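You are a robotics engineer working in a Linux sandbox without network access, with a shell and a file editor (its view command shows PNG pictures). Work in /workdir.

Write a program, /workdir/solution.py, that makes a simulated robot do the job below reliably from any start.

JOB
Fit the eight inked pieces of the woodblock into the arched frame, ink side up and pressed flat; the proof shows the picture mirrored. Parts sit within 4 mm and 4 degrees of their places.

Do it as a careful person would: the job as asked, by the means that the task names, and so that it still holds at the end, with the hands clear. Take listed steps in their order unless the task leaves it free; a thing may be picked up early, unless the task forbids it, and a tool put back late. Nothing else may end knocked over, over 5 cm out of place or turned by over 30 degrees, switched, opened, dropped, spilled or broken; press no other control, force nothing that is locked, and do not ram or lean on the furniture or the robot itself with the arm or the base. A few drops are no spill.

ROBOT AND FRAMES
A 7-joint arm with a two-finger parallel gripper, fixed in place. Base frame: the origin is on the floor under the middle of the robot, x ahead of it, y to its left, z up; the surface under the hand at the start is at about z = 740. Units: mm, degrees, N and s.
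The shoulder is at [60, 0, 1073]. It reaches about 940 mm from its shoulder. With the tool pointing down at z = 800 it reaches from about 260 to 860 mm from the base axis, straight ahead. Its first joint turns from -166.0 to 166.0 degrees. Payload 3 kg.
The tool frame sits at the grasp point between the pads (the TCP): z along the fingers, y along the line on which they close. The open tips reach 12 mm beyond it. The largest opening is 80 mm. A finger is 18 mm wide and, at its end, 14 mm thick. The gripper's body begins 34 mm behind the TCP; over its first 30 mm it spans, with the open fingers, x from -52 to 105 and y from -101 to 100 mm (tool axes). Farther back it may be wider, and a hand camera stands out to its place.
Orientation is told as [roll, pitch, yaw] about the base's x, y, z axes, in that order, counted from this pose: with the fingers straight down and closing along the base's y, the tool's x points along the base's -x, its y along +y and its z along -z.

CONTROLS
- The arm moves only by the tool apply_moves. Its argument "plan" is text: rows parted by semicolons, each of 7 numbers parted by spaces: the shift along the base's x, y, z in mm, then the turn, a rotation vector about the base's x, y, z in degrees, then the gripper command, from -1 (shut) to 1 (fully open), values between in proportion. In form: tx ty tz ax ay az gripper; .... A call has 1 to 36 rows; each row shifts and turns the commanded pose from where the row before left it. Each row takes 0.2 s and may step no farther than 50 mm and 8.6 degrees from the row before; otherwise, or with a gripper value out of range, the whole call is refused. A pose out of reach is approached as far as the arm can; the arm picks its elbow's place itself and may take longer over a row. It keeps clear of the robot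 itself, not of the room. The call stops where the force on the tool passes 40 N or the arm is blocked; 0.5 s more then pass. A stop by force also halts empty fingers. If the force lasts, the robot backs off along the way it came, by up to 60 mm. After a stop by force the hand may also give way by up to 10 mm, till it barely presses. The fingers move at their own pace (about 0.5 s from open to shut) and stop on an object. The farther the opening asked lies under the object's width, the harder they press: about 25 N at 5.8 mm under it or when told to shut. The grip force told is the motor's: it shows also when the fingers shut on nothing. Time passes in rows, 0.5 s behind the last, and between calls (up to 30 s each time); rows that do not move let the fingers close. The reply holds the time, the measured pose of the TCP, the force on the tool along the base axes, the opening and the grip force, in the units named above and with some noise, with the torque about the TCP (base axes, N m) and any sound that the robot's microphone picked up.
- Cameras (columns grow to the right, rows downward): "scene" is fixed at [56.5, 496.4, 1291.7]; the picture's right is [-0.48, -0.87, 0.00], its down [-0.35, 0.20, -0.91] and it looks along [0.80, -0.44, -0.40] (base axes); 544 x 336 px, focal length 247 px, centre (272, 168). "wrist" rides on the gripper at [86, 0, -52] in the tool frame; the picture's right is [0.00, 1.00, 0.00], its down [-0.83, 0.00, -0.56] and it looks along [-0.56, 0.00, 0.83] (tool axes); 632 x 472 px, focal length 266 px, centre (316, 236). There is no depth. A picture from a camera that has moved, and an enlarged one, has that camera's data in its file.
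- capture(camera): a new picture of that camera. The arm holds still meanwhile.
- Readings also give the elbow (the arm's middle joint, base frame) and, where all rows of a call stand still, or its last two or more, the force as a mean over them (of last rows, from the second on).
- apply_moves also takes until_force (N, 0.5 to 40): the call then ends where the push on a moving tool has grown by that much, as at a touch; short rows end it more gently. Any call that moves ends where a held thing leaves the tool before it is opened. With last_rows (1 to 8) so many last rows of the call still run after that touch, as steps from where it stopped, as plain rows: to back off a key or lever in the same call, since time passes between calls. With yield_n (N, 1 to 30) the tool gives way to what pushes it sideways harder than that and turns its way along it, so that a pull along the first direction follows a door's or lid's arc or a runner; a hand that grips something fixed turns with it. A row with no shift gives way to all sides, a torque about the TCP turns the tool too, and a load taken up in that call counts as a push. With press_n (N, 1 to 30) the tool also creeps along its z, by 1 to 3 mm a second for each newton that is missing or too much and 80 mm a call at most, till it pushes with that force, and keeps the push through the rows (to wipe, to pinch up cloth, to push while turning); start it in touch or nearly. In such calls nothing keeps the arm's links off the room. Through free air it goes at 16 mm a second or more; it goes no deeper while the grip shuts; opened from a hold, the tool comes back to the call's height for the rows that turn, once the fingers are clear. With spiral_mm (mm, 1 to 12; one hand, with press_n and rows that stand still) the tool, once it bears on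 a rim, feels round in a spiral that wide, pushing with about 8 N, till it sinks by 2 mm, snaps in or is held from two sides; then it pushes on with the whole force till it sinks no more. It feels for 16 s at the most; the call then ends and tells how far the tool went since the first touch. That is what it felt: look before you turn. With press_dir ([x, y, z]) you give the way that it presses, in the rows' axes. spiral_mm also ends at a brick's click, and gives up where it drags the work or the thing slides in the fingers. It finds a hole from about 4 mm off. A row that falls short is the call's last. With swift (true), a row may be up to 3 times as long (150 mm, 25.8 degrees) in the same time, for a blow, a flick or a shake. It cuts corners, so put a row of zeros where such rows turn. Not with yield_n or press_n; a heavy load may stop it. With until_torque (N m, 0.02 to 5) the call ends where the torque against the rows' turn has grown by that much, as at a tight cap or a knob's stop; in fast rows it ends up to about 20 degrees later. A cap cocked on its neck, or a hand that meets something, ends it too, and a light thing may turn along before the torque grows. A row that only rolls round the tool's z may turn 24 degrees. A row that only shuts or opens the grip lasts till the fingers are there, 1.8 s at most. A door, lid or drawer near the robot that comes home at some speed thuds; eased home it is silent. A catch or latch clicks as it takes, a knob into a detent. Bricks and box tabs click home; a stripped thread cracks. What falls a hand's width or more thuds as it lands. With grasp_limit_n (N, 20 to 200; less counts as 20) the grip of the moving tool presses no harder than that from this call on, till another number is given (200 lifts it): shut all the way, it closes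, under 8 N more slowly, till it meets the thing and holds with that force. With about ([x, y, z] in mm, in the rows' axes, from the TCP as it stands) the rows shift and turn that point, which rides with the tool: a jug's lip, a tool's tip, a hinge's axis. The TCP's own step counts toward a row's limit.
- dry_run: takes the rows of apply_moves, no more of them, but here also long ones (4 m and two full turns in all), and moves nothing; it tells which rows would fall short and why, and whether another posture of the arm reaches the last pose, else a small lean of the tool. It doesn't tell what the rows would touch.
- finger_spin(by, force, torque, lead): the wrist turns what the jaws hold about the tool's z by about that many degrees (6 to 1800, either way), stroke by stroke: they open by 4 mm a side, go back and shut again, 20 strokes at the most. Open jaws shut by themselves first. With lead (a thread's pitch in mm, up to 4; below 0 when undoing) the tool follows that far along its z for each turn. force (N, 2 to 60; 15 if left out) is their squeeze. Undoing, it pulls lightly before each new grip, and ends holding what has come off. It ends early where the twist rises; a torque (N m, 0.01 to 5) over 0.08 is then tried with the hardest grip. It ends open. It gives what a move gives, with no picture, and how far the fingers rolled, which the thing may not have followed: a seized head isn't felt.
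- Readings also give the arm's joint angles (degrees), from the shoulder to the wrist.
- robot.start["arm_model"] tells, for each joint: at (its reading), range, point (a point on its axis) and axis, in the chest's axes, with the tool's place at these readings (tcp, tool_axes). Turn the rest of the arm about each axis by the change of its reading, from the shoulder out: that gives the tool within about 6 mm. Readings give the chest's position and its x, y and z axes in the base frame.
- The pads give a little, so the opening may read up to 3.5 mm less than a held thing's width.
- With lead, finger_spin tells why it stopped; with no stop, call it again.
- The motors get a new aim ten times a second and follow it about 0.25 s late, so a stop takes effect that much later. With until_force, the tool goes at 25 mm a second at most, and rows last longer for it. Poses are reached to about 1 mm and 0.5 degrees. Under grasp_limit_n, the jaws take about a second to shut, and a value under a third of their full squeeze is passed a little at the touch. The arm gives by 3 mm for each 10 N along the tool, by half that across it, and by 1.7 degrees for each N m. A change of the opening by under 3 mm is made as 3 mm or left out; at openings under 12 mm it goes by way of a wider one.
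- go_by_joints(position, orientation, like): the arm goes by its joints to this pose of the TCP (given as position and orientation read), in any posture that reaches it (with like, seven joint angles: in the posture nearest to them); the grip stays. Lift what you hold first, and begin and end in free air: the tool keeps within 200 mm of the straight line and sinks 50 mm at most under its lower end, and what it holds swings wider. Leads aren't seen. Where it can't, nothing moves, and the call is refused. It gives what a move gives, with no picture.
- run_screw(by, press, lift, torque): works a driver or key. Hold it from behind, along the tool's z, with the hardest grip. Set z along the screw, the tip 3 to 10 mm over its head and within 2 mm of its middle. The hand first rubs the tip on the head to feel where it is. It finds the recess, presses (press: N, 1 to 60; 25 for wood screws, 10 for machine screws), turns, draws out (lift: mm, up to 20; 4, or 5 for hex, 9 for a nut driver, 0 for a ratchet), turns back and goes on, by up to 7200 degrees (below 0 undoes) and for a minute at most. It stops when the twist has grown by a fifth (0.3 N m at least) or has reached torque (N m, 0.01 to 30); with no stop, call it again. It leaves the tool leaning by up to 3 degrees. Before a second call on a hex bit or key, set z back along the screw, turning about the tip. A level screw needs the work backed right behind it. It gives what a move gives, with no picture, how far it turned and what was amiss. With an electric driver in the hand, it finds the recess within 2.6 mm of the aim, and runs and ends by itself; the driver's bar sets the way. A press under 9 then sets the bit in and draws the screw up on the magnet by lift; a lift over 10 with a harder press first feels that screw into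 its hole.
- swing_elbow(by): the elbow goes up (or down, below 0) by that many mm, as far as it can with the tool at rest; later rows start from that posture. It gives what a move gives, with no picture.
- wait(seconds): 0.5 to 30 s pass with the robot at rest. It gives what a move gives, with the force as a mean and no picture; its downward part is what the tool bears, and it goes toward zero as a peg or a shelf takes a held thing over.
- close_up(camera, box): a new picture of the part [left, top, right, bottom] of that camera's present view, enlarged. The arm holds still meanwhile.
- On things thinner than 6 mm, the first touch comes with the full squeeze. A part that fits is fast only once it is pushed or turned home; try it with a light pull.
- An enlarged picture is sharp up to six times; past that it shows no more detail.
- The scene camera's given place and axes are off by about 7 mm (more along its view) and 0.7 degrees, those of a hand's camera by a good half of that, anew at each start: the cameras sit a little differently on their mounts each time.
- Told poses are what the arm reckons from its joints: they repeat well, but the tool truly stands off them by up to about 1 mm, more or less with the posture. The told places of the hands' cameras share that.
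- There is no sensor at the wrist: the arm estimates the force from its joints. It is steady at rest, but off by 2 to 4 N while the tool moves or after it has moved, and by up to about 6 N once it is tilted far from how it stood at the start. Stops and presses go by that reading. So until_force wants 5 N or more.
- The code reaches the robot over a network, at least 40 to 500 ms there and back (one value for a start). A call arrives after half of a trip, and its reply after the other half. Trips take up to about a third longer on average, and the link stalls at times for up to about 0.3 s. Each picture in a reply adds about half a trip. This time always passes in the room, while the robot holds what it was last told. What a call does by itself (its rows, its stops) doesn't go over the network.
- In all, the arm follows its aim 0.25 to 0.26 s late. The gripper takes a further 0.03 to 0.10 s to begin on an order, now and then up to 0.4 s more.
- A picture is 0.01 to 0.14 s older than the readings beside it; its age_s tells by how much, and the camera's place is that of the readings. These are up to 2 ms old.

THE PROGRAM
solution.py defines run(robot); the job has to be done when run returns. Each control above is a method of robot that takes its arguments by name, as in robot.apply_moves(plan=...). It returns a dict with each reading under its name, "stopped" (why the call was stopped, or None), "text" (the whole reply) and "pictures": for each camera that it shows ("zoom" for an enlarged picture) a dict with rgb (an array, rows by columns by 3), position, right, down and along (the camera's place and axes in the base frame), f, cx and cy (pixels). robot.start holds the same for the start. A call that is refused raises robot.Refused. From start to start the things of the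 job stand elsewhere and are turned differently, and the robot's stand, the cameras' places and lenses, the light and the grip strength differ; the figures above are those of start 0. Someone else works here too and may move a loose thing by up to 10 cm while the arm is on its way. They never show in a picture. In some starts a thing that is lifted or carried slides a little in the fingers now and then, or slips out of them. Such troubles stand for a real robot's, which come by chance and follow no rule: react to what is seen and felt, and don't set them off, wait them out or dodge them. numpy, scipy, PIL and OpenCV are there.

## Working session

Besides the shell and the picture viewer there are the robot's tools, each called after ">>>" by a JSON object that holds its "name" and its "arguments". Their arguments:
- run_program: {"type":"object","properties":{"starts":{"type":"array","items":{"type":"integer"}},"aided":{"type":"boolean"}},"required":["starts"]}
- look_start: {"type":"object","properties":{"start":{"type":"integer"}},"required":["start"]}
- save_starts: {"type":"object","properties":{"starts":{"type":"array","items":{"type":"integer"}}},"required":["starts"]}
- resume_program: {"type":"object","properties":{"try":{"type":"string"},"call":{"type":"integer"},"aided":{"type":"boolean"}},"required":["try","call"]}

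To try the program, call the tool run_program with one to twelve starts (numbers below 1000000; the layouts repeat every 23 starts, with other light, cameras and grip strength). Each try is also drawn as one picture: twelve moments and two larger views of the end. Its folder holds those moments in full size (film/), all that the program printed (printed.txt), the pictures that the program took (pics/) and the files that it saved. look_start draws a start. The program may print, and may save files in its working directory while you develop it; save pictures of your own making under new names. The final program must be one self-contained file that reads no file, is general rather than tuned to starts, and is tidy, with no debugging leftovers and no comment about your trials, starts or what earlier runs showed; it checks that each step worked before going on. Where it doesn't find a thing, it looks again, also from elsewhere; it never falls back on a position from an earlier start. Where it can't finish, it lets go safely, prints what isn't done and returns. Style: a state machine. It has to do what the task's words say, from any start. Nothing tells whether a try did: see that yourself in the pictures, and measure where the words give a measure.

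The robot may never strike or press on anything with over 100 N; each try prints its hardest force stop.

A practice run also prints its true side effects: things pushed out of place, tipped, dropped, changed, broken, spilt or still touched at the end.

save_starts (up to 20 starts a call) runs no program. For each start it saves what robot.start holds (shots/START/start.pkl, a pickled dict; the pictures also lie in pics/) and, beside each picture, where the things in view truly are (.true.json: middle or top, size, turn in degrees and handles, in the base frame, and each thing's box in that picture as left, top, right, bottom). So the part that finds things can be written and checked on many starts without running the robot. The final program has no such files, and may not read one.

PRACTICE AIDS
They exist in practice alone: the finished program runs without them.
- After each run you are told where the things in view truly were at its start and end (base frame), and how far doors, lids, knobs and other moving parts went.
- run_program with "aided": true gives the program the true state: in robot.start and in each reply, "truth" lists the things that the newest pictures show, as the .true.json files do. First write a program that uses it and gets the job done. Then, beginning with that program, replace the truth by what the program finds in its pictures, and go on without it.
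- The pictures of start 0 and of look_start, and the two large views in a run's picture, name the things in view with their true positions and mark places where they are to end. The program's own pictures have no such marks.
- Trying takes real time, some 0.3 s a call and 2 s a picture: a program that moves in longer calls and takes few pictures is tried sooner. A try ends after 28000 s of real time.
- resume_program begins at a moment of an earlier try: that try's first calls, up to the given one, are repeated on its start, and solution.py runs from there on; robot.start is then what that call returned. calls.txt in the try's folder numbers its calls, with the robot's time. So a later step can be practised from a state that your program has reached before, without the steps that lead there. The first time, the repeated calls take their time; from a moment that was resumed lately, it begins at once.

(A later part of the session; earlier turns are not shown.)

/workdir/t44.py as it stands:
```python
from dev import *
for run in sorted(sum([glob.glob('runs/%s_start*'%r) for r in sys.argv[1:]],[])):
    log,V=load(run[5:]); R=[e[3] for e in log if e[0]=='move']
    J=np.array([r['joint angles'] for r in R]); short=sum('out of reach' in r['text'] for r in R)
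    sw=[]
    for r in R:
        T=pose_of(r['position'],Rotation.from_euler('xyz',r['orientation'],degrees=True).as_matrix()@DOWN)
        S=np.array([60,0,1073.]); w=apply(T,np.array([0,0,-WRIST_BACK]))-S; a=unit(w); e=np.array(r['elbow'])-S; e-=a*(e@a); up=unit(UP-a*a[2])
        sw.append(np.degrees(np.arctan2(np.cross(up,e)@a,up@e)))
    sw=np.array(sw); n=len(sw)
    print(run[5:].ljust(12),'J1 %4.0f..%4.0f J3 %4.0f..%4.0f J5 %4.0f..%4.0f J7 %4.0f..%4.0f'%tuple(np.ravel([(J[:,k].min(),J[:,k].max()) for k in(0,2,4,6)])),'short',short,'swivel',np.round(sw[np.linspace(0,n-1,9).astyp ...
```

```bash
cd /workdir && cat src/p1_model.py src/p2_fit.py
```

```text
"""Fits the eight inked pieces of the woodblock into their arched frame.

The hand camera finds the frame and the pieces by their outlines. Each piece is
taken near its top, measured again in the fingers, lowered into its place,
pressed flat and checked. Units: mm, degrees, N. Poses are 4 x 4 matrices in the
robot's base frame.
"""
import itertools
from collections import Counter
from dataclasses import dataclass

import cv2
import numpy as np
from scipy import ndimage, optimize, spatial
from scipy.spatial.transform import Rotation

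# ------------------------------------------------------------------ the block

# The block as seen from its ink side (the proof, mirrored), counter-clockwise.
ARCH = [(x, 142 - 22 * (x / 100) ** 2) for x in range(100, -101, -25)]
DISC = [(20 + 28 * np.cos(a), 96 + 28 * np.sin(a)) for a in np.linspace(0, np.pi, 9)]
BORDER = [(-100, 0), (100, 0), *ARCH]
OUTLINES = {
    "street": [(-100, 0), (100, 0), (100, 26), (46, 29), (-6, 21), (-52, 21), (-100, 25)],
    "gabled house": [(-100, 25), (-52, 21), (-52, 76), (-76, 97), (-100, 76)],
    "tree": [(46, 29), (100, 26), (100, 80), (91, 93), (75, 99), (58, 94), (46, 80)],
    "stepped house": [(-52, 21), (-6, 21), (-6, 88), (-17, 88), (-17, 101), (-41, 101),
                      (-41, 88), (-52, 88)],
    "low house": [(-6, 21), (46, 29), (46, 66), (35, 81), (5, 81), (-6, 66)],
    "day sky": [(-100, 77.8), (-97.94, 77.8), (-76, 97), (-54.06, 77.8), (-52, 77.8), (-52, 88),
                (-41, 88), (-41, 101), (-17, 101), (-17, 88), (-6, 88), *DISC[:3:-1],
                (20, 140.9), *ARCH[4:]],
    "evening sky": [(46.33, 82.6), (48.23, 82.6), (58, 94), (75, 99), (91, 93), (98.2, 82.6),
                    (100, 82.6), *ARCH[:4], (20, 140.9), *DISC[4::-1]],
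    "sun": [(-6, 68.7), (-4.02, 68.7), (5, 81), (35, 81), (44.02, 68.7), (46, 68.7), (46, 80),
            *DISC, (-6, 88)],
}
# The street's dark ink hardly stands out from its walls, but the light dashes cut into it do.
DASH_PITCH = 10
DASHES = {"street": [(x + 5 * (row % 2), y) for row, y in enumerate((3.85, 8.85, 13.85, 17.85))
                     for x in range(-95, 95, DASH_PITCH)]}
PLAY = 0.3              # each part is cut this far back from the lines above
THICKNESS = 22.0
CHAMFER = 1.5           # round the pieces' undersides and the frame's mouth
MOUTH_DEPTH = 5.0
RIM_WIDTH = 18.0
FRAME_HEIGHT = 20.0
POCKET_DEPTH = 10.6

# ------------------------------------------------------------------- geometry

UP = np.array([0.0, 0.0, 1.0])


def unit(v):
    return v / np.maximum(np.linalg.norm(v, axis=-1, keepdims=True), 1e-12)


def pose_of(position=(0, 0, 0), rotation=np.eye(3)):
    pose = np.eye(4)
    pose[:3, :3], pose[:3, 3] = rotation, position
    return pose


def turn(axis, degrees):
    return Rotation.from_rotvec(unit(np.asarray(axis, float)) * degrees, degrees=True).as_matrix()


def inverse(pose):
    return pose_of(-pose[:3, :3].T @ pose[:3, 3], pose[:3, :3].T)


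def apply(pose, points):
    return points @ pose[:3, :3].T + pose[:3, 3]


def shifted(pose, by):
    return pose_of(pose[:3, 3] + by, pose[:3, :3])


def step_between(a, b):
    """The shift and the rotation vector (degrees) that lead from pose a to pose b."""
    spin = Rotation.from_matrix(b[:3, :3] @ a[:3, :3].T).as_rotvec(degrees=True)
    return np.r_[b[:3, 3] - a[:3, 3], spin]


def stepped(pose, step):
    spin = Rotation.from_rotvec(step[3:], degrees=True).as_matrix()
    return pose_of(pose[:3, 3] + step[:3], spin @ pose[:3, :3])


def distance(a, b):
    """How far two poses lie apart: (mm, degrees)."""
    step = step_between(a, b)
    return np.linalg.norm(step[:3]), np.linalg.norm(step[3:])


def tilt_of(pose):
    return np.degrees(np.arccos(np.clip(pose[2, 2], -1, 1)))


def heading_of(pose):
    return np.degrees(np.arctan2(pose[1, 0] - pose[0, 1], pose[0, 0] + pose[1, 1]))


def levelled(pose, z):
    return pose_of([*pose[:2, 3], z], turn(UP, heading_of(pose)))


def wrapped(degrees, lowest=-180.0):
    return (degrees - lowest) % 360 + lowest


def heights_of(shape, pose):
    return apply(pose, shape.corners)[:, 2]


def at_height(points, z):
    return np.column_stack([points, np.broadcast_to(z, len(points))])


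def edge_normals(polygon):
    along = unit(np.roll(polygon, -1, 0) - polygon)
    return np.column_stack([along[:, 1], -along[:, 0]])


def grown(polygon, by):
    after = edge_normals(polygon)
    before = np.roll(after, 1, 0)
    return polygon + by * (before + after) / (1 + (before * after).sum(1))[:, None]


def along_outline(polygon, spacing, margin=0.0):
    """Evenly spread points of a polygon's outline, with their outward normals."""
    points, normals = [], []
    for a, b, normal in zip(polygon, np.roll(polygon, -1, 0), edge_normals(polygon)):
        length = np.linalg.norm(b - a)
        if length > 2 * margin:
            s = np.linspace(margin, length - margin, int(length / spacing) + 2) / length
            points.append(a + s[:, None] * (b - a))
            normals.append(np.tile(normal, (len(s), 1)))
    return np.vstack(points), np.vstack(normals)


def cross2(a, b):
    return a[..., 0] * b[..., 1] - a[..., 1] * b[..., 0]


def signed_distance(polygon, points):
    """Distance of points from a polygon's outline, negative inside."""
    edge = np.roll(polygon, -1, 0) - polygon
    rel = points[:, None] - polygon
    s = np.clip((rel * edge).sum(2) / (edge * edge).sum(1), 0, 1)
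    gap = np.linalg.norm(rel - s[..., None] * edge, axis=2).min(1)
    spans = (rel[..., 1] >= 0) != (rel[..., 1] >= edge[:, 1])
    crossings = (spans & ((cross2(edge, rel) > 0) == (edge[:, 1] > 0))).sum(1)
    return np.where(crossings % 2 == 1, -gap, gap)


def moments_of(shape):
    """Area, centroid and covariance of a polygon or of a mask."""
    m = cv2.moments(shape.astype(np.float32))
    covariance = np.array([[m["mu20"], m["mu11"]], [m["mu11"], m["mu02"]]]) / m["m00"]
    return m["m00"], np.array([m["m10"], m["m01"]]) / m["m00"], covariance


class Prism:
    """A polygon, perhaps with a hole, that reaches from z = -height up to z = 0."""

    def __init__(self, outline, height, hole=None):
        self.outline, self.height, self.hole = np.asarray(outline, float), height, hole
        self.radius = np.linalg.norm(self.outline, axis=1).max()
        self.corners = np.vstack([at_height(self.outline, z) for z in (0, -height)])

    def plan_distance(self, points):
        gap = signed_distance(self.outline, points)
        return gap if self.hole is None else np.maximum(gap, -signed_distance(self.hole, points))

    def clearance(self, points):
        """About how far points lie from the solid, negative inside."""
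        above = np.maximum(points[:, 2], -self.height - points[:, 2])
        return np.maximum(self.plan_distance(points[:, :2]), above)

    def hides(self, eye, points):
        """Which lines of sight from the eye to the points pass through the solid."""
        ray = points - eye
        dz = np.where(abs(ray[:, 2]) < 1e-9, 1e-9, ray[:, 2])
        t = np.sort([-eye[2] / dz, (-self.height - eye[2]) / dz], axis=0)
        first, last = np.maximum(t[0], 0), np.minimum(t[1], 1 - 1 / np.linalg.norm(ray, axis=1))
        start = eye[:2] + ray[:, :2] * first[:, None]
        span = (ray[:, :2] * (last - first)[:, None])[:, None]
        hidden = self.plan_distance(start) < 0
        for loop in (self.outline, self.hole):
            if loop is not None:
                edge, rel = np.roll(loop, -1, 0) - loop, loop - start[:, None]
                det = cross2(span, edge) + 1e-12
                a, b = cross2(rel, edge) / det, cross2(rel, span) / det
                hidden |= ((a > 0) & (a < 1) & (b > 0) & (b < 1)).any(1)
        return hidden & (last > first)


# The guises of an edge: one of its faces is seen, both are, or both are with the ink down.
OUTLINE, CREASE, REAR_CREASE = 1, 2, 4


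class Shape(Prism):
    """A prism with sample points on the edges that a camera can find.

    Each point has the normals of the two faces that meet there, and says in which
    guise it serves a rough fit (by colours) and a fine one (by sharp changes).
    """

    def __init__(self, outline, height, hole=None, chamfer=0.0):
        super().__init__(outline, height, hole)
        self.core = Prism(outline, height - chamfer, hole)      # what may hide its own edges
        self.points, self.tangents, self.face_a, self.face_b, self.dashes = np.zeros((5, 0, 3))
        self.rough, self.fine = np.zeros((2, 0), int)

    def add_edges(self, points, tangents, face_a, face_b, rough=0, fine=OUTLINE):
        for name, rows in (("points", points), ("tangents", tangents),
                           ("face_a", face_a), ("face_b", face_b)):
            rows = np.broadcast_to(rows, points.shape)
            setattr(self, name, np.vstack([getattr(self, name), rows]))
        self.rough = np.r_[self.rough, np.full(len(points), rough)]
        self.fine = np.r_[self.fine, np.full(len(points), fine)]

    def add_ring(self, polygon, z, face_a, face_b, spacing, **guises):
        """An edge round a polygon; the faces' normals are given as (outward, upward)."""
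        points, normals = along_outline(polygon, spacing, margin=1.2)
        faces = [unit(at_height(normals * out, up)) for out, up in (face_a, face_b)]
        self.add_edges(at_height(points, z), np.cross(UP, at_height(normals, 0)), *faces, **guises)


def piece_shape(name):
    """The shape of a piece about the centroid of its ink face, and its home in the frame."""
    outline = grown(np.array(OUTLINES[name], float), -PLAY)
    centre = moments_of(outline)[1]
    shape = Shape(outline - centre, THICKNESS, chamfer=CHAMFER)
    shape.add_ring(shape.outline, 0, (0, 1), (1, 0), 1.5,
                   rough=OUTLINE | CREASE, fine=OUTLINE | CREASE)
    shape.add_ring(shape.outline, CHAMFER - THICKNESS, (1, 0), (1, -1), 3,
                   fine=OUTLINE | REAR_CREASE)
    shape.add_ring(grown(shape.outline, -CHAMFER), -THICKNESS, (1, -1), (0, -1), 3)
    normals = at_height(edge_normals(shape.outline), 0)
    heights = np.linspace(4 - THICKNESS, -2, 5)
    for corner, before, after in zip(shape.outline, np.roll(normals, 1, 0), normals):
        if cross2(before, after) > 0:
            shape.add_edges(at_height(np.tile(corner, (5, 1)), heights), UP, before, after)
    shape.dashes = at_height(np.reshape(DASHES.get(name, ()), (-1, 2)) - centre, 0)
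    shape.home = pose_of([*(centre - FRAME_MIDDLE), THICKNESS - POCKET_DEPTH])
    return shape


def frame_shape():
    """The shape of the frame about its middle at the rim's height."""
    border = np.array(BORDER, float) - FRAME_MIDDLE
    wall, slope = grown(border, PLAY), (-MOUTH_DEPTH, CHAMFER)
    shape = Shape(grown(border, RIM_WIDTH), FRAME_HEIGHT, hole=grown(wall, CHAMFER))
    shape.add_ring(shape.outline, 0, (0, 1), (1, 0), 3, rough=OUTLINE, fine=OUTLINE | CREASE)
    shape.add_ring(shape.outline, -FRAME_HEIGHT, (1, 0), (0, -1), 3, rough=OUTLINE)
    shape.add_ring(shape.hole, 0, (0, 1), slope, 3, rough=OUTLINE, fine=OUTLINE | CREASE)
    shape.add_ring(wall, -MOUTH_DEPTH, slope, (-1, 0), 3, rough=OUTLINE)
    # The floor mirrors the walls, which blurs its edge.
    shape.add_ring(wall, -POCKET_DEPTH, (0, 1), (-1, 0), 3, rough=CREASE, fine=0)
    return shape


FRAME_MIDDLE = np.array([0.0, 71.0])
FRAME = frame_shape()
PIECES = {name: piece_shape(name) for name in OUTLINES}
SHAPES = {"frame": FRAME, **PIECES}
# ------------------------------------------------------- pictures and fitting

FINGER_WIDTH, FINGER_TIP = 18.0, 12.0
PALM = -34.0            # the gripper's body begins here on the tool's z
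POINT_WEIGHT = 0.1      # neighbouring points of an edge err alike, so each counts for little

# How far a thing is likely to lie from where it is expected, see fit().
FREE = (15, 15, 15, 10, 10, 10)
RESTING = (15, 15, 15, 0.3, 0.3, 10)
LEVEL = (5, 5, 0.3, 0.1, 0.1, 3)
NEAR = (5, 5, 5, 3, 3, 3)


def hand_solids(tool, opening):
    """The fingers and the palm, a little enlarged, as (prism, pose) pairs."""
    finger = np.array([(-1, 14), (-1, -14), (8, -45), (42, -45), (38, -28), (18, -6), (16, 14)])
    finger = finger + (opening / 2, 0)
    sideways = np.array([[0, 0, 1], [1, 0, 0], [0, 1, 0]])
    solids = [(Prism(finger * (side, 1), 26), tool @ pose_of([13, 0, 0], sideways))
              for side in (1, -1)]
    palm = Prism([(-52, -101), (34, -101), (34, 101), (-52, 101)], 60)
    return solids + [(palm, tool @ pose_of([0, 0, PALM + 3]))]


def log_colour(rgb):
    """Redness, yellowness and brightness, each as a logarithm."""
    r, g, b = np.moveaxis(np.log(np.maximum(rgb, 0) + 8), -1, 0)
    return np.stack([r - g, g - b, (r + g + b) / 3], -1)


class View:
    """A picture of the hand camera, with the pose of the tool that took it."""

    def __init__(self, picture, tool, mount, opening):
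        self.rgb = np.asarray(picture["rgb"], np.float32)
        self.f = picture["f"]
        self.centre = np.array([picture["cx"], picture["cy"]]) - 0.5
        self.size = np.array(self.rgb.shape[1::-1])
        self.tool, self.mount = tool, mount
        self.hand = hand_solids(tool, opening)

    @property
    def pose(self):
        return self.tool @ self.mount

    @property
    def eye(self):
        return self.pose[:3, 3]

    def project(self, points):
        local = apply(inverse(self.pose), points)
        return local[..., :2] / np.maximum(local[..., 2:], 1) * self.f + self.centre

    def rays(self, pixels):
        return unit(at_height((pixels - self.centre) / self.f, 1)) @ self.pose[:3, :3].T

    def planes(self, pixels, along):
        """The normals of the planes through the eye and lines of the picture."""
        return unit(np.cross(self.rays(pixels), self.rays(pixels + along)))

    def mm_per_px(self, points):
        return apply(inverse(self.pose), points)[..., 2] / self.f

    def tolerance(self, points):
        """How many pixels beside these points their images may lie."""
        return np.maximum(0.8, 0.35 / self.mm_per_px(points))

    def facing(self, pose):
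        """The cosine of the angle under which the top of a thing in this pose is seen."""
        return pose[:3, 2] @ unit(self.eye - pose[:3, 3])

    def sample(self, pixels, image=None):
        image = self.rgb if image is None else image
        return cv2.remap(image, pixels.astype(np.float32), None, cv2.INTER_LINEAR,
                         borderMode=cv2.BORDER_REPLICATE)

    def sees(self, points, solids=()):
        pixels = self.project(points)
        seen = ((pixels > 3) & (pixels < self.size - 4)).all(1)
        for solid, pose in (*self.hand, *solids):
            back = inverse(pose)
            seen[seen] = ~solid.hides(apply(back, self.eye), apply(back, points[seen]))
        return seen


class EdgeProbe:
    """The edge points of a shape that a view shows, each with a search line across it."""

    def __init__(self, view, shape, pose, solids, rough=False):
        rotation = pose[:3, :3]
        points = apply(pose, shape.points)
        sight = unit(view.eye - points)
        a, b = ((faces @ rotation.T * sight).sum(1) for faces in (shape.face_a, shape.face_b))
        crease = CREASE if pose[2, 2] > -0.6 else 0 if rough else REAR_CREASE
        guise = np.where(a * b < 0, OUTLINE, np.where(np.minimum(a, b) > 0, crease, 0))
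        use = guise & (shape.rough if rough and view.facing(pose) > 0.15 else shape.fine) > 0
        self.wanted = use.sum()
        use[use] = view.sees(points[use], [(shape.core, pose), *solids])
        self.view, self.points, self.rough = view, points[use], rough
        self.trust = np.where((guise & shape.rough)[use] > 0, 1.0, 0.4)
        self.telling = (guise & (shape.rough | OUTLINE))[use] > 0       # the others may not show
        self.pixels = view.project(self.points)
        self.along, outward = (view.project(self.points + 0.2 * way[use] @ rotation.T) - self.pixels
                               for way in (shape.tangents, shape.face_b))
        self.along = unit(self.along)
        self.across = self.along[:, ::-1] * (1, -1)
        self.across *= np.where((outward * self.across).sum(1) < 0, -1, 1)[:, None]

    def profiles(self, offsets):
        line = self.pixels[:, None] + self.across[:, None] * offsets[:, None]
        return np.mean([self.view.sample(line + self.along[:, None] * s) for s in (-1, 0, 1)], 0)

    def by_colours(self, reach):
        """Where each line passes from the shape's colours to those around it."""
        s = np.linspace(-1.5, 1.5, 37)
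        offsets = s * reach
        cells = (log_colour(self.profiles(offsets)) + (1.0, 1.0, -2)) * (11, 11, 7)
        cells = np.ravel_multi_index(np.moveaxis(cells.astype(int), -1, 0), (28,) * 3, mode="clip")
        shares = []
        for weight in (np.clip(-s, 0, 1), np.clip(s, 0, 1)):
            counts = np.bincount(cells.ravel(), np.tile(weight, len(cells)), 28 ** 3)
            shares.append(ndimage.gaussian_filter(counts.reshape((28,) * 3), 0.7).ravel()[cells])
        inside = (shares[0] - shares[1]) / (shares[0] + shares[1] + 1e-6)
        gain = ndimage.correlate1d(inside, np.r_[np.ones(6), 0, -np.ones(6)] / 12, axis=1)
        best = (gain - 0.1 * s ** 2)[:, 6:-6].argmax(1) + 6
        return offsets[best], gain[np.arange(len(best)), best] > 0.25

    def by_gradient(self, reach):
        """Where the sharpest change of colour lies on each line, to a fraction of a pixel."""
        offsets = np.arange(-reach - 3, reach + 3.01, 0.5)
        profiles = self.profiles(offsets)
        slope = np.linalg.norm(ndimage.gaussian_filter1d(profiles, 1.4, 1, order=1), axis=2) * 2
        left, middle, right = slope[:, 4:-6], slope[:, 5:-5], slope[:, 6:-4]
        offsets = offsets[5:-5]
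        peaks = np.where((middle >= left) & (middle > right), middle, 0)
        best = (peaks * np.exp(-0.5 * (offsets / reach) ** 2)).argmax(1)
        pick = np.arange(len(best)), best
        bend = np.minimum(left[pick] - 2 * middle[pick] + right[pick], -1e-6)
        found = peaks[pick] > 1.5 + 0.025 * profiles.mean((1, 2))
        return offsets[best] + np.where(found, 0.25 * (left[pick] - right[pick]) / bend, 0), found

    def clues(self, reach):
        """Rows of (point, normal of a plane through the eye in which it is seen, trust)."""
        offsets, found = (self.by_colours if self.rough else self.by_gradient)(reach)
        planes = self.view.planes(self.pixels + self.across * offsets[:, None], self.along)
        return np.column_stack([self.points, planes, self.trust])[found]

    def hits(self):
        """Rows of (the picture has the point where it should be, the point must show)."""
        offsets, found = self.by_gradient(2.5)
        return np.c_[found & (abs(offsets) < self.view.tolerance(self.points)), self.telling]


class DashProbe:
    """The dashes in a shape's ink that a view shows, and the light spot that lies nearest each."""

    WORTH = 12          # of a dash, in edge points
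    PATCH = np.mgrid[-4.5:4.6:0.5, -2:2.1:0.25, :1].reshape(3, -1).T

    def __init__(self, view, shape, pose, solids):
        dashes = shape.dashes[view.sees(apply(pose, shape.dashes), solids)
                              & (view.facing(pose) > 0.4)]
        self.view, self.points, self.wanted = view, apply(pose, dashes), 0
        if len(dashes):
            light = view.sample(view.project(apply(pose, dashes[:, None] + self.PATCH))).mean(2)
            ground, peak = np.percentile(light, (40, 100), axis=1, keepdims=True)
            weight = np.maximum(light - 0.6 * ground - 0.4 * peak, 1e-6)
            spots = dashes + weight @ self.PATCH / weight.sum(1, keepdims=True)
            self.pixels = view.project(apply(pose, spots))
            self.found = (peak > 1.4 * ground + 5)[:, 0] & ((weight > 0.01).mean(1) < 0.35)

    def clues(self, _):
        return np.vstack([np.column_stack([self.points, self.view.planes(self.pixels, way),
                                           np.full(len(self.points), self.WORTH)])[self.found]
                          for way in np.eye(2)])

    def hits(self):
        miss = np.linalg.norm(self.pixels - self.view.project(self.points), axis=1)
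        hits = self.found & (miss < self.view.tolerance(self.points))
        return np.repeat(np.c_[hits, np.ones_like(hits)], self.WORTH, axis=0)


@dataclass
class Fit:
    pose: np.ndarray
    match: float = 0.0      # the share of the visible edges and dashes that the picture bears out
    seen: float = 0.0       # the share of the edges that nothing hides
    support: float = 0.0    # like match, but also of the faint edges, which need not show

    def good(self, match=0.7, seen=0.3):
        return self.match >= match and self.seen >= seen


def best_of(fits):
    return max(fits, key=lambda found: found.match)


def probes_of(parts, pose, view, solids, rough=False):
    placed, probes = [(shape, pose @ offset) for shape, offset in parts], []
    for i, (shape, at) in enumerate(placed):
        others = [*solids, *placed[:i], *placed[i + 1:]]
        probes.append(EdgeProbe(view, shape, at, others, rough))
        if len(shape.dashes) and not rough:
            probes.append(DashProbe(view, shape, at, others))
    return probes


def judge(parts, pose, view, solids=()):
    """How well a view bears out a rigid group of (shape, relative pose) parts in a pose."""
    probes = probes_of(parts, pose, view, solids)
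    rows = [probe.hits() for probe in probes if len(probe.points)]
    hits, telling = np.vstack([(False, True), *rows]).T
    shown, wanted = np.sum([(len(probe.points), probe.wanted) for probe in probes if probe.wanted]
                           + [(0, 1)], axis=0)
    return Fit(pose, hits[telling].mean(), shown / wanted, hits.mean())


def counted_off(shape, pose, view, solids):
    """The pose, or that one dash further either way if the ends of the rows speak for it."""
    def votes(shift):
        probe = DashProbe(view, shape, pose @ pose_of([shift, 0, 0]), solids)
        hits = probe.hits()[::probe.WORTH, 0] if len(probe.points) else np.zeros(0)
        return (2 * hits - 1).sum() - 2.5 * bool(shift)

    return pose @ pose_of([max((0, -DASH_PITCH, DASH_PITCH), key=votes), 0, 0])


def fit(parts, pose, view, give, slack, solids=(), anchor=None):
    """Lays a rigid group of (shape, relative pose) parts on what a view shows.

    The pose may be off by slack mm at first. give tells how far it is likely to lie
    from the anchor pose: mm along the base's axes, and degrees about them.
    """
    anchor = pose if anchor is None else anchor
    stiffness = np.diag(1 / np.square(give))
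    slack_px = slack * view.f / np.linalg.norm(pose[:3, 3] - view.eye)
    rough = [r for r in slack_px * np.array([1, 1, 0.7, 0.5, 0.35, 0.25, 0.15]) if r > 2.5]
    for stage, reach in enumerate(rough + [2.5, 2.0, 1.5]):
        is_rough = stage < len(rough)
        clues = [probe.clues(reach) for probe in probes_of(parts, pose, view, solids, is_rough)
                 if len(probe.points) > 5]
        if sum(map(len, clues)) < 15:
            return Fit(pose)
        points, normals, trust = np.hsplit(np.vstack(clues), (3, 6))
        local = apply(inverse(pose), points)
        noise = view.mm_per_px(points) * reach * (0.3 if is_rough else 0.2)
        for _ in range(5):
            points = apply(pose, local)
            miss = (normals * (points - view.eye)).sum(1)
            weight = POINT_WEIGHT * trust[:, 0] / (noise ** 2 + miss ** 2)
            slope = np.hstack([normals, np.radians(np.cross(points - pose[:3, 3], normals))])
            pull = stiffness @ step_between(pose, anchor) - slope.T @ (weight * miss)
            pose = stepped(pose, np.linalg.solve(slope.T * weight @ slope + stiffness, pull))
    if len(parts[0][0].dashes):
        pose = counted_off(parts[0][0], pose, view, solids)
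    return judge(parts, pose, view, solids)


def best_fit(parts, pose, view, solids=(), give=FREE):
    """The best of some fits that begin at a pose, or a little nearer to the eye or farther."""
    sight, best = unit(pose[:3, 3] - view.eye), Fit(pose)
    for slack, depth in ((2, 0), (0, 0), (4, 0), (4, -7), (4, 7), (7, 0)):
        found = fit(parts, shifted(pose, depth * sight), view, give, slack, solids, anchor=pose)
        best = best_of([best, found])
        if best.match > 0.88:
            break
    return best


def alone(shape):
    return [(shape, np.eye(4))]
```

```bash
cd /workdir && grep -v "^     mv" runs/016_start41/trace.txt | cut -c1-220 | tail -90; python t44.py 016 | cut -c1-200
```

```text
[232] let_go gabled house -> check
[234] check gabled house -> choose #43(fram 0.99/0.67)(gabl 0.95/0.99 i0.73)(stre 0.93/0.94 i0.70) fr [618.04,-100.28,-90.] off st[-0.3,0.4,-0.2] ga[0.3,0.4,0.2]
[246] press gabled house -> choose
[250] approach tree -> close_in #44(tree 0.97/0.99) piece [479.87,-337.74,762.12] tilt 0 r 539 grasp [-0.31,0.,3.] hd 90 lean 0 roll 0 w 53 c -2.7
[254] close_in tree -> take #45(tree 0.98/0.99)
[260] take tree -> carry
[264] carry tree -> align #46(tree 0.98/0.73) inhand [-0.73,-0.17,0.17,-0.1,-0.12,0.09] w 52.2
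[267] align tree -> align #47(tree 0.94/0.73)(fram 0.87/0.53) err [-0.14,-0.4,-9.77,0.28,-0.24,-0.4] entry [1.,-0.5] fr [618.03,-100.24,-90.01]
[267] align tree -> lower #48(tree 0.91/0.73)(fram 0.85/0.49) err [-0.73,0.84,0.16,-0.45,-0.1,0.21] entry [1.,-0.5] fr [618.03,-100.2,-90.]
[275] lower tree -> let_go
[278] let_go tree -> check
[280] check tree -> choose #49(fram 0.99/0.70)(tree 0.93/0.93 i0.84)(gabl 0.94/0.99 i0.71)(stre 0.93/0.89 i0.73) fr [617.81,-100.32,-89.93] off st[-0.4,0.2,-0.3] ga[0.4,0.7,0.1] tr[-0.7,-0.6,-0.4]
[293] press tree -> choose
[298] approach stepped house -> close_in #50(step 0.99/0.99) piece [791.92,-465.21,774.54] tilt 0 r 867 grasp [0.,22.88,6.59] hd 91 lean 24 roll -3 w 45 c 10.0
[300] close_in stepped house -> take #51(step 0.99/0.99)
[306] take stepped house -> carry
[310] carry stepped house -> align #52(step 0.99/0.81) inhand [0.28,-0.61,0.43,-0.54,0.28,0.21] w 44.4
[317] align stepped house -> align #53(step 0.99/0.81)(fram 0.93/0.64) err [0.73,-0.68,-10.54,-0.37,0.19,-0.05] entry [1.5,-1.5] fr [617.93,-99.98,-89.94]
[317] align stepped house -> lower #54(step 0.99/0.81)(fram 0.93/0.61) err [-1.06,1.68,0.57,0.1,-0.09,-0.12] entry [1.5,-1.5] fr [617.95,-100.08,-89.96]
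[324] lower stepped house -> let_go
[327] let_go stepped house -> check
[329] check stepped house -> choose #55(fram 0.99/0.62)(step 0.97/0.98 i0.85)(tree 0.93/0.91 i0.83)(gabl 0.96/0.85 i0.70)(stre 0.91/0.85 i0.74) fr [618.19,-100.21,-89.95] off st[-0.3,0.2,-0.3] ga[0.3,0.6,0.3] tr[-0.5,-0.
[342] press stepped house -> choose
[344] approach low house -> close_in #56(low  0.98/0.99) piece [660.64,90.6,774.12] tilt 0 r 607 grasp [0.65,-0.,3.] hd 90 lean 0 roll 0 w 51 c -2.7
[347] close_in low house -> take #57(low  0.97/0.99)
[353] take low house -> carry
[356] carry low house -> align #58(low  0.93/0.76) inhand [-0.26,-0.09,-0.15,-0.22,-0.16,-0.12] w 50.2
[363] align low house -> align #59(low  0.88/0.76)(fram 0.93/0.61) err [-0.17,0.51,-9.79,0.11,0.04,0.29] entry [0.,0.] fr [617.97,-100.23,-89.89]
[363] align low house -> put_back #60(low  0.73/0.76) err [-0.57,-0.08,0.71,0.31,-0.06,-0.01] entry [0.,0.] fr [617.97,-100.23,-89.89]
[373] put_back low house -> find_pieces
[385] find_pieces low house -> check #61 #62(low  0.88/0.99 i0.71) #63(day  0.95/0.96 i0.88) #64(even 0.98/0.98 i0.91) #65 #66(sun 0.97/1.00 i0.76)
[392] check low house -> choose #67(fram 0.99/0.64)(step 0.97/0.98 i0.85)(tree 0.92/0.92 i0.83)(gabl 0.96/0.85 i0.70)(stre 0.90/0.85 i0.74) fr [617.99,-99.76,-89.97] off st[-0.3,0.2,-0.3] ga[0.4,0.7,0.3] tr[-0.5,-0.3,-0.
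[396] approach low house -> close_in #68(low  0.99/0.99) piece [660.61,89.84,774.03] tilt 0 r 607 grasp [0.65,-6.,3.] hd 90 lean 0 roll 0 w 51 c -1.8
[398] close_in low house -> take #69(low  0.98/0.99)
[404] take low house -> carry
[407] carry low house -> align #70(low  0.93/0.73) inhand [0.33,-0.06,-0.19,-0.11,0.09,-0.16] w 50.2
[413] align low house -> align #71(low  0.89/0.74)(fram 0.95/0.59) err [-0.53,0.01,-10.14,-0.15,0.12,0.26] entry [0.,0.] fr [617.95,-100.23,-89.92]
[413] align low house -> lower #72(low  0.85/0.74)(fram 0.92/0.56) err [-0.37,-0.11,-0.21,-0.21,0.14,-0.31] entry [0.,0.] fr [617.94,-100.,-89.93]
[420] lower low house -> let_go
[423] let_go low house -> check
[426] check low house -> choose #73(fram 0.99/0.67)(low  0.77/0.99 i0.75)(step 0.97/0.98 i0.85)(tree 0.94/0.81 i0.80)(gabl 0.98/0.85 i0.69)(stre 0.92/0.80 i0.76) fr [617.83,-99.9,-89.96] off st[-0.3,0.2,-0.3] ga[0.3,0.7,
[438] press low house -> choose
[442] approach day sky -> close_in #74(day  0.95/0.96) piece [778.42,136.3,774.52] tilt 1 r 731 grasp [0.48,-1.67,3.] hd 16 lean 0 roll 0 w 49 c 0.9
[444] close_in day sky -> take #75(day  0.95/0.90)
[450] take day sky -> carry
DROP day sky [695.2,16.5,825.9] 0
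[460] recover day sky -> find_pieces
[464] find_pieces day sky -> check #76 #77(day  0.93/0.98 i0.60) #78(even 0.95/0.98 i0.89) #79(sun 0.87/0.73 i0.79)
[472] check day sky -> choose #80(fram 0.99/0.62)(low  0.77/0.99 i0.74)(step 0.97/0.98 i0.85)(tree 0.94/0.80 i0.81)(gabl 0.98/0.85 i0.70)(stre 0.88/0.80 i0.76) fr [618.,-99.95,-90.] off st[-0.3,0.2,-0.3] ga[0.3,0.7,0.3] 
[476] approach day sky -> close_in #81(day  0.94/0.96) piece [706.09,20.22,782.09] tilt 32 r 646 grasp [-26.46,-10.85,3.] hd 62 lean 0 roll 0 w 66 c 8.4
[482] close_in day sky -> take #82(day  0.92/0.71)
[488] take day sky -> carry
[491] carry day sky -> align #83(day  0.91/0.46) inhand [-0.3,-0.24,0.03,-0.55,-0.07,-0.03] w 64.8
[498] align day sky -> align #84(day  0.95/0.46)(fram 0.86/0.53) err [-0.11,0.31,-10.06,0.23,0.22,-0.07] entry [1.5,0.5] fr [618.01,-100.13,-89.99]
[498] align day sky -> lower #85(day  0.93/0.46)(fram 0.89/0.46) err [-1.29,-1.04,-0.51,0.15,0.09,-0.08] entry [1.5,0.5] fr [617.92,-99.76,-89.99]
[504] lower day sky -> let_go
[508] let_go day sky -> check
[510] check day sky -> choose #86(fram 0.99/0.52)(day  0.76/0.80 i0.88)(low  0.77/0.99 i0.75)(step 1.00/0.96 i0.83)(tree 0.95/0.81 i0.81)(gabl 0.93/0.85 i0.70)(stre 0.91/0.80 i0.77) fr [618.17,-99.93,-89.98] off st[-0.3,
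[545] press day sky -> choose
[550] approach evening sky -> close_in #87(even 0.98/0.98) piece [776.63,54.,774.33] tilt 0 r 719 grasp [10.39,-8.02,3.] hd 102 lean 0 roll 0 w 56 c -0.0
[556] close_in evening sky -> take #88(even 0.97/0.85)
[562] take evening sky -> carry
DROP evening sky [722.9,-109.5,883.2] 45
[574] recover evening sky -> find_pieces
[588] find_pieces evening sky -> check #89 #90(sun 0.97/0.97 i0.86) #91 #92 #93 #94 #95(even 0.90/0.92 i0.00)
[595] check evening sky -> choose #96(fram 0.99/0.50)(day  0.75/0.79 i0.88)(low  0.76/0.99 i0.76)(step 0.99/0.96 i0.84)(tree 0.96/0.81 i0.81)(gabl 0.86/0.85 i0.69)(stre 0.91/0.80 i0.76) fr [618.49,-100.08,-89.98] off st[
[600] approach evening sky -> close_in #97(even 0.81/0.88 i0.00) piece [814.86,-72.2,752.12] tilt 179 r 758 grasp [-9.22,-6.99,-25.54] hd 166 lean 154 roll 0 w 52 c 4.7 tip 86
[606] close_in evening sky -> take #98(even 0.92/0.87)
[612] take evening sky -> set_aside
[628] set_aside evening sky -> find_pieces
[737] find_pieces evening sky -> check #99 #100(sun 0.95/0.97 i0.84) #101 #102(even 0.40/0.75 i0.00) #103 #104 #105(even 0.88/0.59 i0.00) #106(even 0.40/0.44 i0.00) #107 #108(even 0.43/0.90 i0.00) #109(even 0.32/0.79 i0.
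[743] check evening sky -> choose #132(fram 0.99/0.59)(day  0.76/0.80 i0.87)(low  0.85/0.99 i0.75)(step 0.99/0.96 i0.85)(tree 0.96/0.81 i0.81)(gabl 0.88/0.85 i0.69)(stre 0.92/0.79 i0.79) fr [617.91,-100.32,-90.01] off st
[749] approach sun -> close_in #133(sun 0.98/0.99) piece [695.97,-429.37,774.51] tilt 0 r 767 grasp [0.,4.07,3.] hd 0 lean 0 roll 0 w 42 c -0.9
[752] close_in sun -> take #134(sun 0.97/0.93)
[758] take sun -> carry
[765] carry sun -> align #135(sun 0.97/0.69) inhand [-0.78,-0.15,0.27,0.08,0.11,-0.01] w 41.2
[770] align sun -> align #136(sun 0.97/0.69)(fram 0.87/0.45) err [0.78,0.8,-10.22,0.08,-0.12,-0.33] entry [0.,0.] fr [618.33,-99.9,-90.02]
[776] align sun -> align #137(sun 0.89/0.69)(fram 0.88/0.43) err [-0.58,0.54,0.39,0.19,-0.04,-0.06] entry [0.,0.] fr [617.9,-99.64,-90.]
[776] align sun -> lower #138(sun 0.90/0.69)(fram 0.88/0.43) err [0.29,-0.25,-0.25,0.2,-0.01,-0.11] entry [0.,0.] fr [618.47,-99.93,-89.93]
[783] lower sun -> let_go
[786] let_go sun -> check
[790] check sun -> choose #139(fram 0.99/0.59)(sun 0.86/0.82 i0.84)(day  0.61/0.72 i0.87)(low  0.65/0.99 i0.76)(step 0.99/0.87 i0.83)(tree 0.94/0.78 i0.81)(gabl 0.87/0.85 i0.69)(stre 0.94/0.80 i0.77) fr [618.04,-100.4,-8
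     UNWIND [np.float64(-10.010504734434289), 10, 0, 100.9, 0, 103.5, 33.6] -> [-36.1, 9.6, 28.0, 104.2, -3.9, 87.6, 3.3] None
[810] press sun -> choose
[810] choose evening sky -> find_pieces
[908] find_pieces evening sky -> check #140 #141 #142 #143 #144(even 0.88/0.56 i0.00) #145(even 0.45/0.25 i0.00) #146 #147(even 0.41/0.76 i0.00) #148(even 0.33/0.78 i0.00) #149 #150 #151 #152 #153 #154(even 0.63/0.65 i0.
[914] check evening sky -> choose #169(fram 0.99/0.53)(sun 0.85/0.85 i0.86)(day  0.65/0.73 i0.87)(low  0.66/0.99 i0.73)(step 0.99/0.86 i0.85)(tree 0.91/0.79 i0.79)(gabl 0.87/0.85 i0.68)(stre 0.95/0.79 i0.74) fr [618.07,-
[914] choose evening sky -> None
Not seated: evening sky
EVENTS DROP:stre recover:stre>find_pieces align:low >put_back put_back:low >find_pieces DROP:day  recover:day >find_pieces DROP:even recover:even>find_pieces take:even>set_aside set_aside:even>find_pieces unwind choose:e
016_start25  J1  -53..  46 J3  -32..  22 J5  -28..  70 J7 -172..  88 short 0 swivel [ -3  -7   0  -5  -4 -18 -16 -12  -4] elbow z>=1200
016_start28  J1  -80..  19 J3  -20..  50 J5  -51..  55 J7 -172..  95 short 0 swivel [-1 15 25  3 22 -8 -6 48 17] elbow z>=1081
016_start37  J1  -57..  32 J3  -27..  51 J5 -100..  36 J7 -169..  86 short 0 swivel [-3 -7  8  0  2 13 15  3 10] elbow z>=1142
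016_start38  J1 -164..  45 J3  -37.. 125 J5 -140..  43 J7 -166.. 106 short 0 swivel [  1  -2 -19  -8   9  22  44  14  -8] elbow z>=1135
016_start39  J1  -50..  57 J3  -12..  74 J5  -83..  33 J7 -166.. 114 short 0 swivel [ 2 13 26 44 15 25 13 28  4] elbow z>=1051
016_start40  J1 -111..  44 J3  -21.. 102 J5 -157..  21 J7 -160.. 112 short 0 swivel [ 0  5  2  0 20 38 28 47 19] elbow z>=1023
016_start41  J1 -164..  33 J3  -31.. 117 J5 -164..  63 J7 -169.. 117 short 0 swivel [ -2 -11  -6  -8  -7 -16  19  72 -46] elbow z>=1069
016_start42  J1  -93..  29 J3  -32..  71 J5  -97..  52 J7 -176..  90 short 0 swivel [-1 -3 13  8  7 11  5 18  3] elbow z>=1075
016_start74  J1 -160.. 148 J3 -132.. 134 J5 -163..  90 J7 -202.. 119 short 0 swivel [ -1  11  -9 -40 -30 -41  35  -7  15] elbow z>=1075
016_start97  J1 -102..  32 J3  -33..  74 J5 -127..  74 J7 -170.. 106 short 0 swivel [-3 -9 44  9 64 33 49 37 35] elbow z>=1076
```

```bash
cd /workdir && cat src/z_debug.py; cat dev.py; cat t34.py; cat t39.py; cat vw.py; cat test_drop.py; cat build.py
```

```text
# ---- practice only
import pickle as _pk, time as _time
_LOG=[]; _VIEWS=[]; _TRUTH={}; _EV=[]
def _say(*a): print(*a, flush=True)
def _f(v): return np.array2string(np.asarray(v,float),precision=2,suppress_small=True,separator=',',max_line_width=200).replace(' ','')
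class _Spy:
    def __init__(s,r): s._r=r; s.start=r.start; s.Refused=r.Refused
    def __getattr__(s,k):
        fn=getattr(s._r,k)
        def call(**kw):
            rep=fn(**kw)
            for t in rep.get('truth',None) or []: _TRUTH[t['name']]=t
            if k=='go_by_joints': _say('     UNWIND',kw['like'],'->',rep['joint angles'],rep['stopped']); _EV.append('unwind')
            if k=='apply_moves':
                rows=np.array([[float(v) for v in r.split()] for r in kw['plan'].split(';')])
                _LOG.append(('move',rows,{a:b for a,b in kw.items() if a!='plan'},{a:b for a,b in rep.items() if a not in('pictures','truth')},len(_VIEWS)))
                snd=[l for l in rep['text'].split('\n') if 'sound' in l or 'heard' in l]
                if rep['stopped'] or len(kw)>1 or snd:
                    _say('     mv',len(rows),_f(rows[:,:3].sum(0)),{a:b for a,b in kw.items() if a!='plan'},'->',rep['position'],'F',rep['contact_force'],'w',rep['gripper_width'],(rep['stopped'] or '')[:70],snd or '')
            return rep
        return call
_View=View
class View(_View):
    def __init__(s,picture,tool,mount,opening):
        super().__init__(picture,tool,mount,opening); s.n=len(_VIEWS)
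        _VIEWS.append(dict(jpg=cv2.imencode('.png',np.asarray(picture['rgb']))[1],pic={k:v for k,v in picture.items() if k!='rgb'},tool=tool,mount=mount,opening=opening,truth=dict(_TRUTH),fits=[],state=None,recs=[],ink={}))
_fit=fit
def _name(sh): return [n for n,s in SHAPES.items() if s is sh][0]
def fit(parts,pose,view,give,slack,solids=(),**prior):
    r=_fit(parts,pose,view,give,slack,solids,**prior)
    _VIEWS[view.n]['fits'].append(dict(parts=[(_name(s),p) for s,p in parts],init=pose,pose=r.pose,match=r.match,seen=r.seen,give=give,slack=slack,solids=[(_name(s),p) for s,p in solids],mount=view.mount,prior=prior))
    return r
_rec=recognise
def recognise(name,view,near,spread,solids=()):
    r=_rec(name,view,near,spread,solids)
    _VIEWS[view.n]['recs'].append(dict(name=name,near=near,spread=spread,solids=[(_name(s),p) for s,p in solids],pose=r))
    return r
_ink=Chart.share
def _ink2(self,name,shape,pose):
    r=_ink(self,name,shape,pose); _VIEWS[self.view.n]['ink'][name]=r; return r
Chart.share=_ink2
_NORMAL={'find_frame':'feel_floor','feel_floor':'calibrate','calibrate':'find_pieces','approach':'close_in approach','close_in':'take','take':'carry','carry':'align','align':'align lower','lower':'let_go','let_go':'check','check':'choose','press':'choose','find_pieces':'choose check','choose':'approach press check None'}
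def _wrap(name):
    fn=getattr(Job,name)
    def state(self,*a,**k):
        n=len(_VIEWS); sc=self.scene
        try: nxt=fn(self,*a,**k)
        except Interrupted as e:
            _say(name,self.name,'INTERRUPTED',e); _EV.append('%s:%s!%s'%(name,(self.name or '')[:4],'slip' if 'left the tool' in str(e) else 'stop')); raise
        info=''; nn=getattr(nxt,'__name__','None')
        if nn not in _NORMAL.get(name,'').split(): _EV.append('%s:%s>%s'%(name,(self.name or '')[:4],nn))
        for i in range(n,len(_VIEWS)):
            best={}; _VIEWS[i]['state']=(name,self.name)
            for f in _VIEWS[i]['fits']:
                if f['match']>=best.get(f['parts'][0][0],{'match':-1})['match']: best[f['parts'][0][0]]=f
            info+=' #%d'%i+''.join('(%s %.2f/%.2f%s)'%(k[:4],f['match'],f['seen'],' i%.2f'%_VIEWS[i]['ink'][k] if k in _VIEWS[i]['ink'] else '') for k,f in best.items())
        if name=='align' and self.held is not None: info+=' err '+_f(step_between(_VIEWS[-1]['tool']@self.held,shifted(self.home,HOVER*UP)))+' entry '+_f(sc.entry(self.name)[:2])+' fr '+_f([*sc.frame[:2,3],heading_of(sc.frame)])
        if name=='carry' and self.held is not None: info+=' inhand '+_f(step_between(inverse(self.grasp.hold),self.held))+' w %.1f'%self.arm.opening
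        if name in('approach','inspect') and self.name in sc.loose:
            g=self.grasp; P=sc.loose[self.name]
            info+=' piece %s tilt %.0f r %.0f'%(_f(P[:3,3]),tilt_of(P),self.arm.polar(P[:3,3])[0])
            if g is not None: info+=' grasp %s hd %.0f lean %.0f roll %.0f w %.0f c %.1f'%(_f(g.hold[:3,3]),heading_of(g.hold[:3,:3]@DOWN),tilt_of(g.hold[:3,:3]@DOWN),np.degrees(g.hold[2,1]),g.width,g.cost+self.taking_cost(g,P))+(' tip %d'%g.tip if g.tip else '')
        if name=='check': info+=' fr '+_f([*sc.frame[:2,3],heading_of(sc.frame)])+' off '+' '.join('%s%s'%(k[:2],_f(np.round(step_between(PIECES[k].home,p),1)[[0,1,5] if tilt_of(p)<.1 else slice(6)])) for k,p in sc.placed.items())
        if name in('calibrate','feel_floor','find_frame'): info+=' frame '+_f(sc.frame[:3,3])+' mount '+_f(self.arm.mount[:3,3])
        if name!='choose' or nn not in('approach','press'): _say('[%.0f] %s %s -> %s%s'%(self.arm.reading['time_s'],name,self.name,nn,info))
        return nxt
    state.__name__=name
    setattr(Job,name,state)
for _n in [n for n,f in list(vars(Job).items()) if callable(f) and n in STATES_DEBUG]: _wrap(_n)
def _main(job): job.run()
def run(robot):
    import sys, io
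    out=sys.stdout; sys.stdout=open('trace.txt','w'); t=_time.time()
    try:
        job=Job(_Spy(robot)); _main(job)
    except Exception:
        import traceback; traceback.print_exc(file=sys.stdout); traceback.print_exc(file=out)
    finally:
        _say('EVENTS',' '.join(_EV))
        sys.stdout.close(); sys.stdout=out
        _pk.dump((_LOG,_VIEWS),open('log.pkl','wb'))
    print('seated',sum(map(job.scene.seated,PIECES)),'pics',len(_VIEWS),'real %.0f'%(_time.time()-t),' '.join(_EV[:14]))
import sys,pickle,glob,time
for f in sorted(glob.glob('/workdir/src/p[1-9]_*.py')): exec(compile(open(f).read(),f,'exec'))
np.set_printoptions(precision=2,suppress=True,linewidth=200)
R0=np.diag([-1.,1.,-1.])
MOUNT0=pose_of([86,0,-52],np.array([[0,1,0],[-.827,0,-.5622],[-.5622,0,.827]]).T)
def mkview(pose,pic,mount=MOUNT0):
    Rc=Rotation.from_matrix(np.c_[pic['right'],pic['down'],pic['along']]).as_matrix()
    return View(pic,pose_of(pose['position'],Rc@MOUNT0[:3,:3].T),mount,pose['gripper_width'])
def truth_pose(t):
    n=t['name']; sh=FRAME if 'frame' in n else PIECES[n[:-6]]
    c=(sh.outline.min(0)+sh.outline.max(0))/2
    return pose_of(t['centre'],turn(UP,t['yaw']))@pose_of([-c[0],-c[1],sh.height/2])
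def draw(view,items,scale=1,gain=1.2,solids=()):
    im=cv2.resize(np.clip(view.rgb[:,:,::-1]*gain,0,255).astype('u1'),None,fx=scale,fy=scale,interpolation=cv2.INTER_CUBIC)
    for sh,pose in items:
        pr=EdgeProbe(view,sh,pose,solids)
        if not len(pr.points): continue
        off,found=pr.by_gradient(2.5)
        for p,o,f,mm in zip(pr.pixels,off,found,view.mm_per_px(pr.points)):
            cv2.circle(im,tuple(np.round((p+.5)*scale-.5).astype(int)),max(1,int(scale*.6)),(0,255,0) if f and abs(o)<max(.8,.25/mm) else (255,0,255),-1)
    return im
def sheet(l,n,name,size=None):
    l=[cv2.resize(i,size,interpolation=cv2.INTER_AREA) if size else i for i in l]
    while len(l)%n: l.append(np.zeros_like(l[0]))
    cv2.imwrite('/workdir/v/'+name,np.vstack([np.hstack(l[i:i+n]) for i in range(0,len(l),n)]))
def scatter(sets,xr,yr,size=600):
    im=np.full((size,size,3),255,'u1')
    f=lambda x,y:(int((x-xr[0])/(xr[1]-xr[0])*size),int(size-(y-yr[0])/(yr[1]-yr[0])*size))
    for t in np.arange(-3,6,.5):
        cv2.line(im,f(t,yr[0]),f(t,yr[1]),(200,200,200) if t else (0,0,0)); cv2.line(im,f(xr[0],t),f(xr[1],t),(200,200,200) if t else (0,0,0))
    for pts,c in sets:
        for x,y in pts: cv2.circle(im,f(x,y),2,c,-1)
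    return im
BGR={'street':(0,0,0),'gabled house':(0,0,255),'tree':(0,160,0),'stepped house':(0,210,210),'low house':(160,0,120),'day sky':(255,80,0),'evening sky':(200,120,255),'sun':(0,140,255),'side':(20,60,110),'wood':(200,200,0)}
def load(run):
    log,V=pickle.load(open(f'/workdir/runs/{run}/log.pkl','rb')); return log,V
def view_of(d):
    pic=dict(d['pic'],rgb=cv2.imdecode(d['jpg'],1))
    return View(pic,d['tool'],d['fits'][-1]['mount'] if d['fits'] else d['mount'],d['opening'])
def draw_probes(view,placed,solids=(),im=None,scale=1.5,gain=1.2):
    if im is None: im=cv2.resize(np.clip(view.rgb[:,:,::-1]*gain,0,255).astype('u1'),None,fx=scale,fy=scale,interpolation=cv2.INTER_CUBIC)
    for i,(sh,pose) in enumerate(placed):
        pr=EdgeProbe(view,sh,pose,[*solids,*placed[:i],*placed[i+1:]])
        if not len(pr.points): continue
        off,found=pr.by_gradient(2.5)
        for p,o,f,mm in zip(pr.pixels,off,found,view.mm_per_px(pr.points)):
            cv2.circle(im,tuple(np.round((p+.5)*scale-.5).astype(int)),1,(0,255,0) if f and abs(o)<max(.8,.25/mm) else (255,0,255) if f else (255,255,0),-1)
    return im
def show(d,scale=1.5,only=None):
    v=view_of(d); best={}
    for f in d['fits']:
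        if f['match']>=best.get(f['parts'][0][0],{'match':-1})['match']: best[f['parts'][0][0]]=f
    im=draw_probes(v,[],scale=scale)
    for k,f in best.items():
        if only and k!=only: continue
        draw_probes(v,[(SHAPES[n],f['pose']@p) for n,p in f['parts']],[(SHAPES[n],p) for n,p in f['solids']],im,scale)
    return im
from dev import *
# python t34.py RUN idx...: raw pictures + truth of loose things
log,V=load(sys.argv[1]); ims=[]
for a in sys.argv[2:]:
    d=V[int(a)]; v=view_of(d); im=np.clip(v.rgb[:,:,::-1]*1.2,0,255).astype('u1').copy(); cv2.putText(im,a,(5,20),0,.7,(0,255,255),2); ims.append(im)
print({k[:5]:(t['centre'],t.get('tilt'),t['yaw']) for k,t in d['truth'].items() if 'piece' in k or 'frame' in k})
sheet(ims,min(len(ims),3 if len(ims)>4 else 2),'a.png',(632,472))
from dev import *
from multiprocessing import Pool
def one(a):
    run,i=a.split(':'); log,V=load('013_start'+run if '_' not in run else run); d=V[int(i)]; v=view_of(d); r=d['recs'][0]; sol=[(SHAPES[k],q) for k,q in r['solids']]
    t0=time.time(); p=recognise(r['name'],v,r['near'],r['spread'],sol); sh=PIECES[r['name']]; t=d['truth'].get(r['name']+' piece'); c=(sh.outline.min(0)+sh.outline.max(0))/2
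    s='%s %s true tilt %s: %.1fs '%(a,r['name'],t['tilt'],time.time()-t0)
    if p is not None: s+='tilt %.0f err %s match %.2f seen %.2f'%(tilt_of(p),apply(p,np.r_[c,-11])-t['centre'],judge(alone(sh),p,v,sol).match,judge(alone(sh),p,v,sol).seen)
    im=draw_probes(v,[] if p is None else [(sh,p)],sol,scale=1); cv2.putText(im,a,(5,20),0,.7,(0,255,255),2)
    return s,im
if __name__=='__main__':
    with Pool(2) as P: R=P.map(one,sys.argv[1:])
    for s,_ in R: print(s)
    sheet([im for _,im in R],3,'a.png',(632,472))
from dev import *
ims=[]; run=None
for a in sys.argv[1:]:
    if '_' in a: log,V=load(a)
    else: ims.append(show(V[int(a)],1.5))
n=2 if len(ims)<=4 else 3
sheet(ims,min(n,len(ims)),'a.png',None if n==2 else (632,472))
# practice only: let some pieces fall on purpose, to exercise the recovery
def _main(job):
    rng=np.random.default_rng(int(abs(job.arm.mount[:3,3]).sum()*1000+job.arm.tool[0,3]*7+np.asarray(job.arm.robot.start['pictures']['wrist']['rgb']).sum())%2**31)
    todo=set(rng.choice(list(PIECES),3,replace=False)); carry=job.carry
    def dropper():
        if job.name not in todo: return carry()
        todo.discard(job.name); arm=job.arm
        goal=job.tool_for((HOVER+10)*UP); goal[:2,3]+=rng.normal(0,25,2)
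        a=rng.uniform(.55,1); goal[:2,3]=a*goal[:2,3]+(1-a)*arm.tool[:2,3]; goal[2,3]+=rng.uniform(0,25)
        lean=rng.choice([0,25,45]); d=turn(UP,rng.uniform(0,360))[:,0]
        job.travel(goal); 
        g2=shifted(stepped(goal,np.r_[0,0,0,d*lean]),UP*lean*1.2)
        if arm.reaches(g2): arm.follow(g2)
        _say('DROP',job.name,_f(arm.tool[:3,3]),lean); _EV.append('DROP:'+job.name[:4])
        arm.set_jaws(80); job.held=None; arm.follow(shifted(arm.tool,30*UP))
        return job.recover
    dropper.__name__='carry'
    job.carry=dropper
    job.run()
import glob,sys
src=''.join(open(f).read().rstrip('\n')+'\n\n\n' for f in sorted(glob.glob('/workdir/src/p[1-9]_*.py'))).rstrip('\n')+'\n'
if 'final' not in sys.argv:
    src+="STATES_DEBUG='find_frame feel_floor calibrate find_pieces choose approach close_in take carry align lower let_go check press recover nudge drag put_back set_aside push_over inspect'.split()\n"+open('/workdir/src/z_debug.py').read()
    for a in sys.argv[1:]: src+='\n'+open(a).read()
open('/workdir/solution.py','w').write(src); compile(src,'s','exec'); print(len(src.splitlines()),'lines')
```

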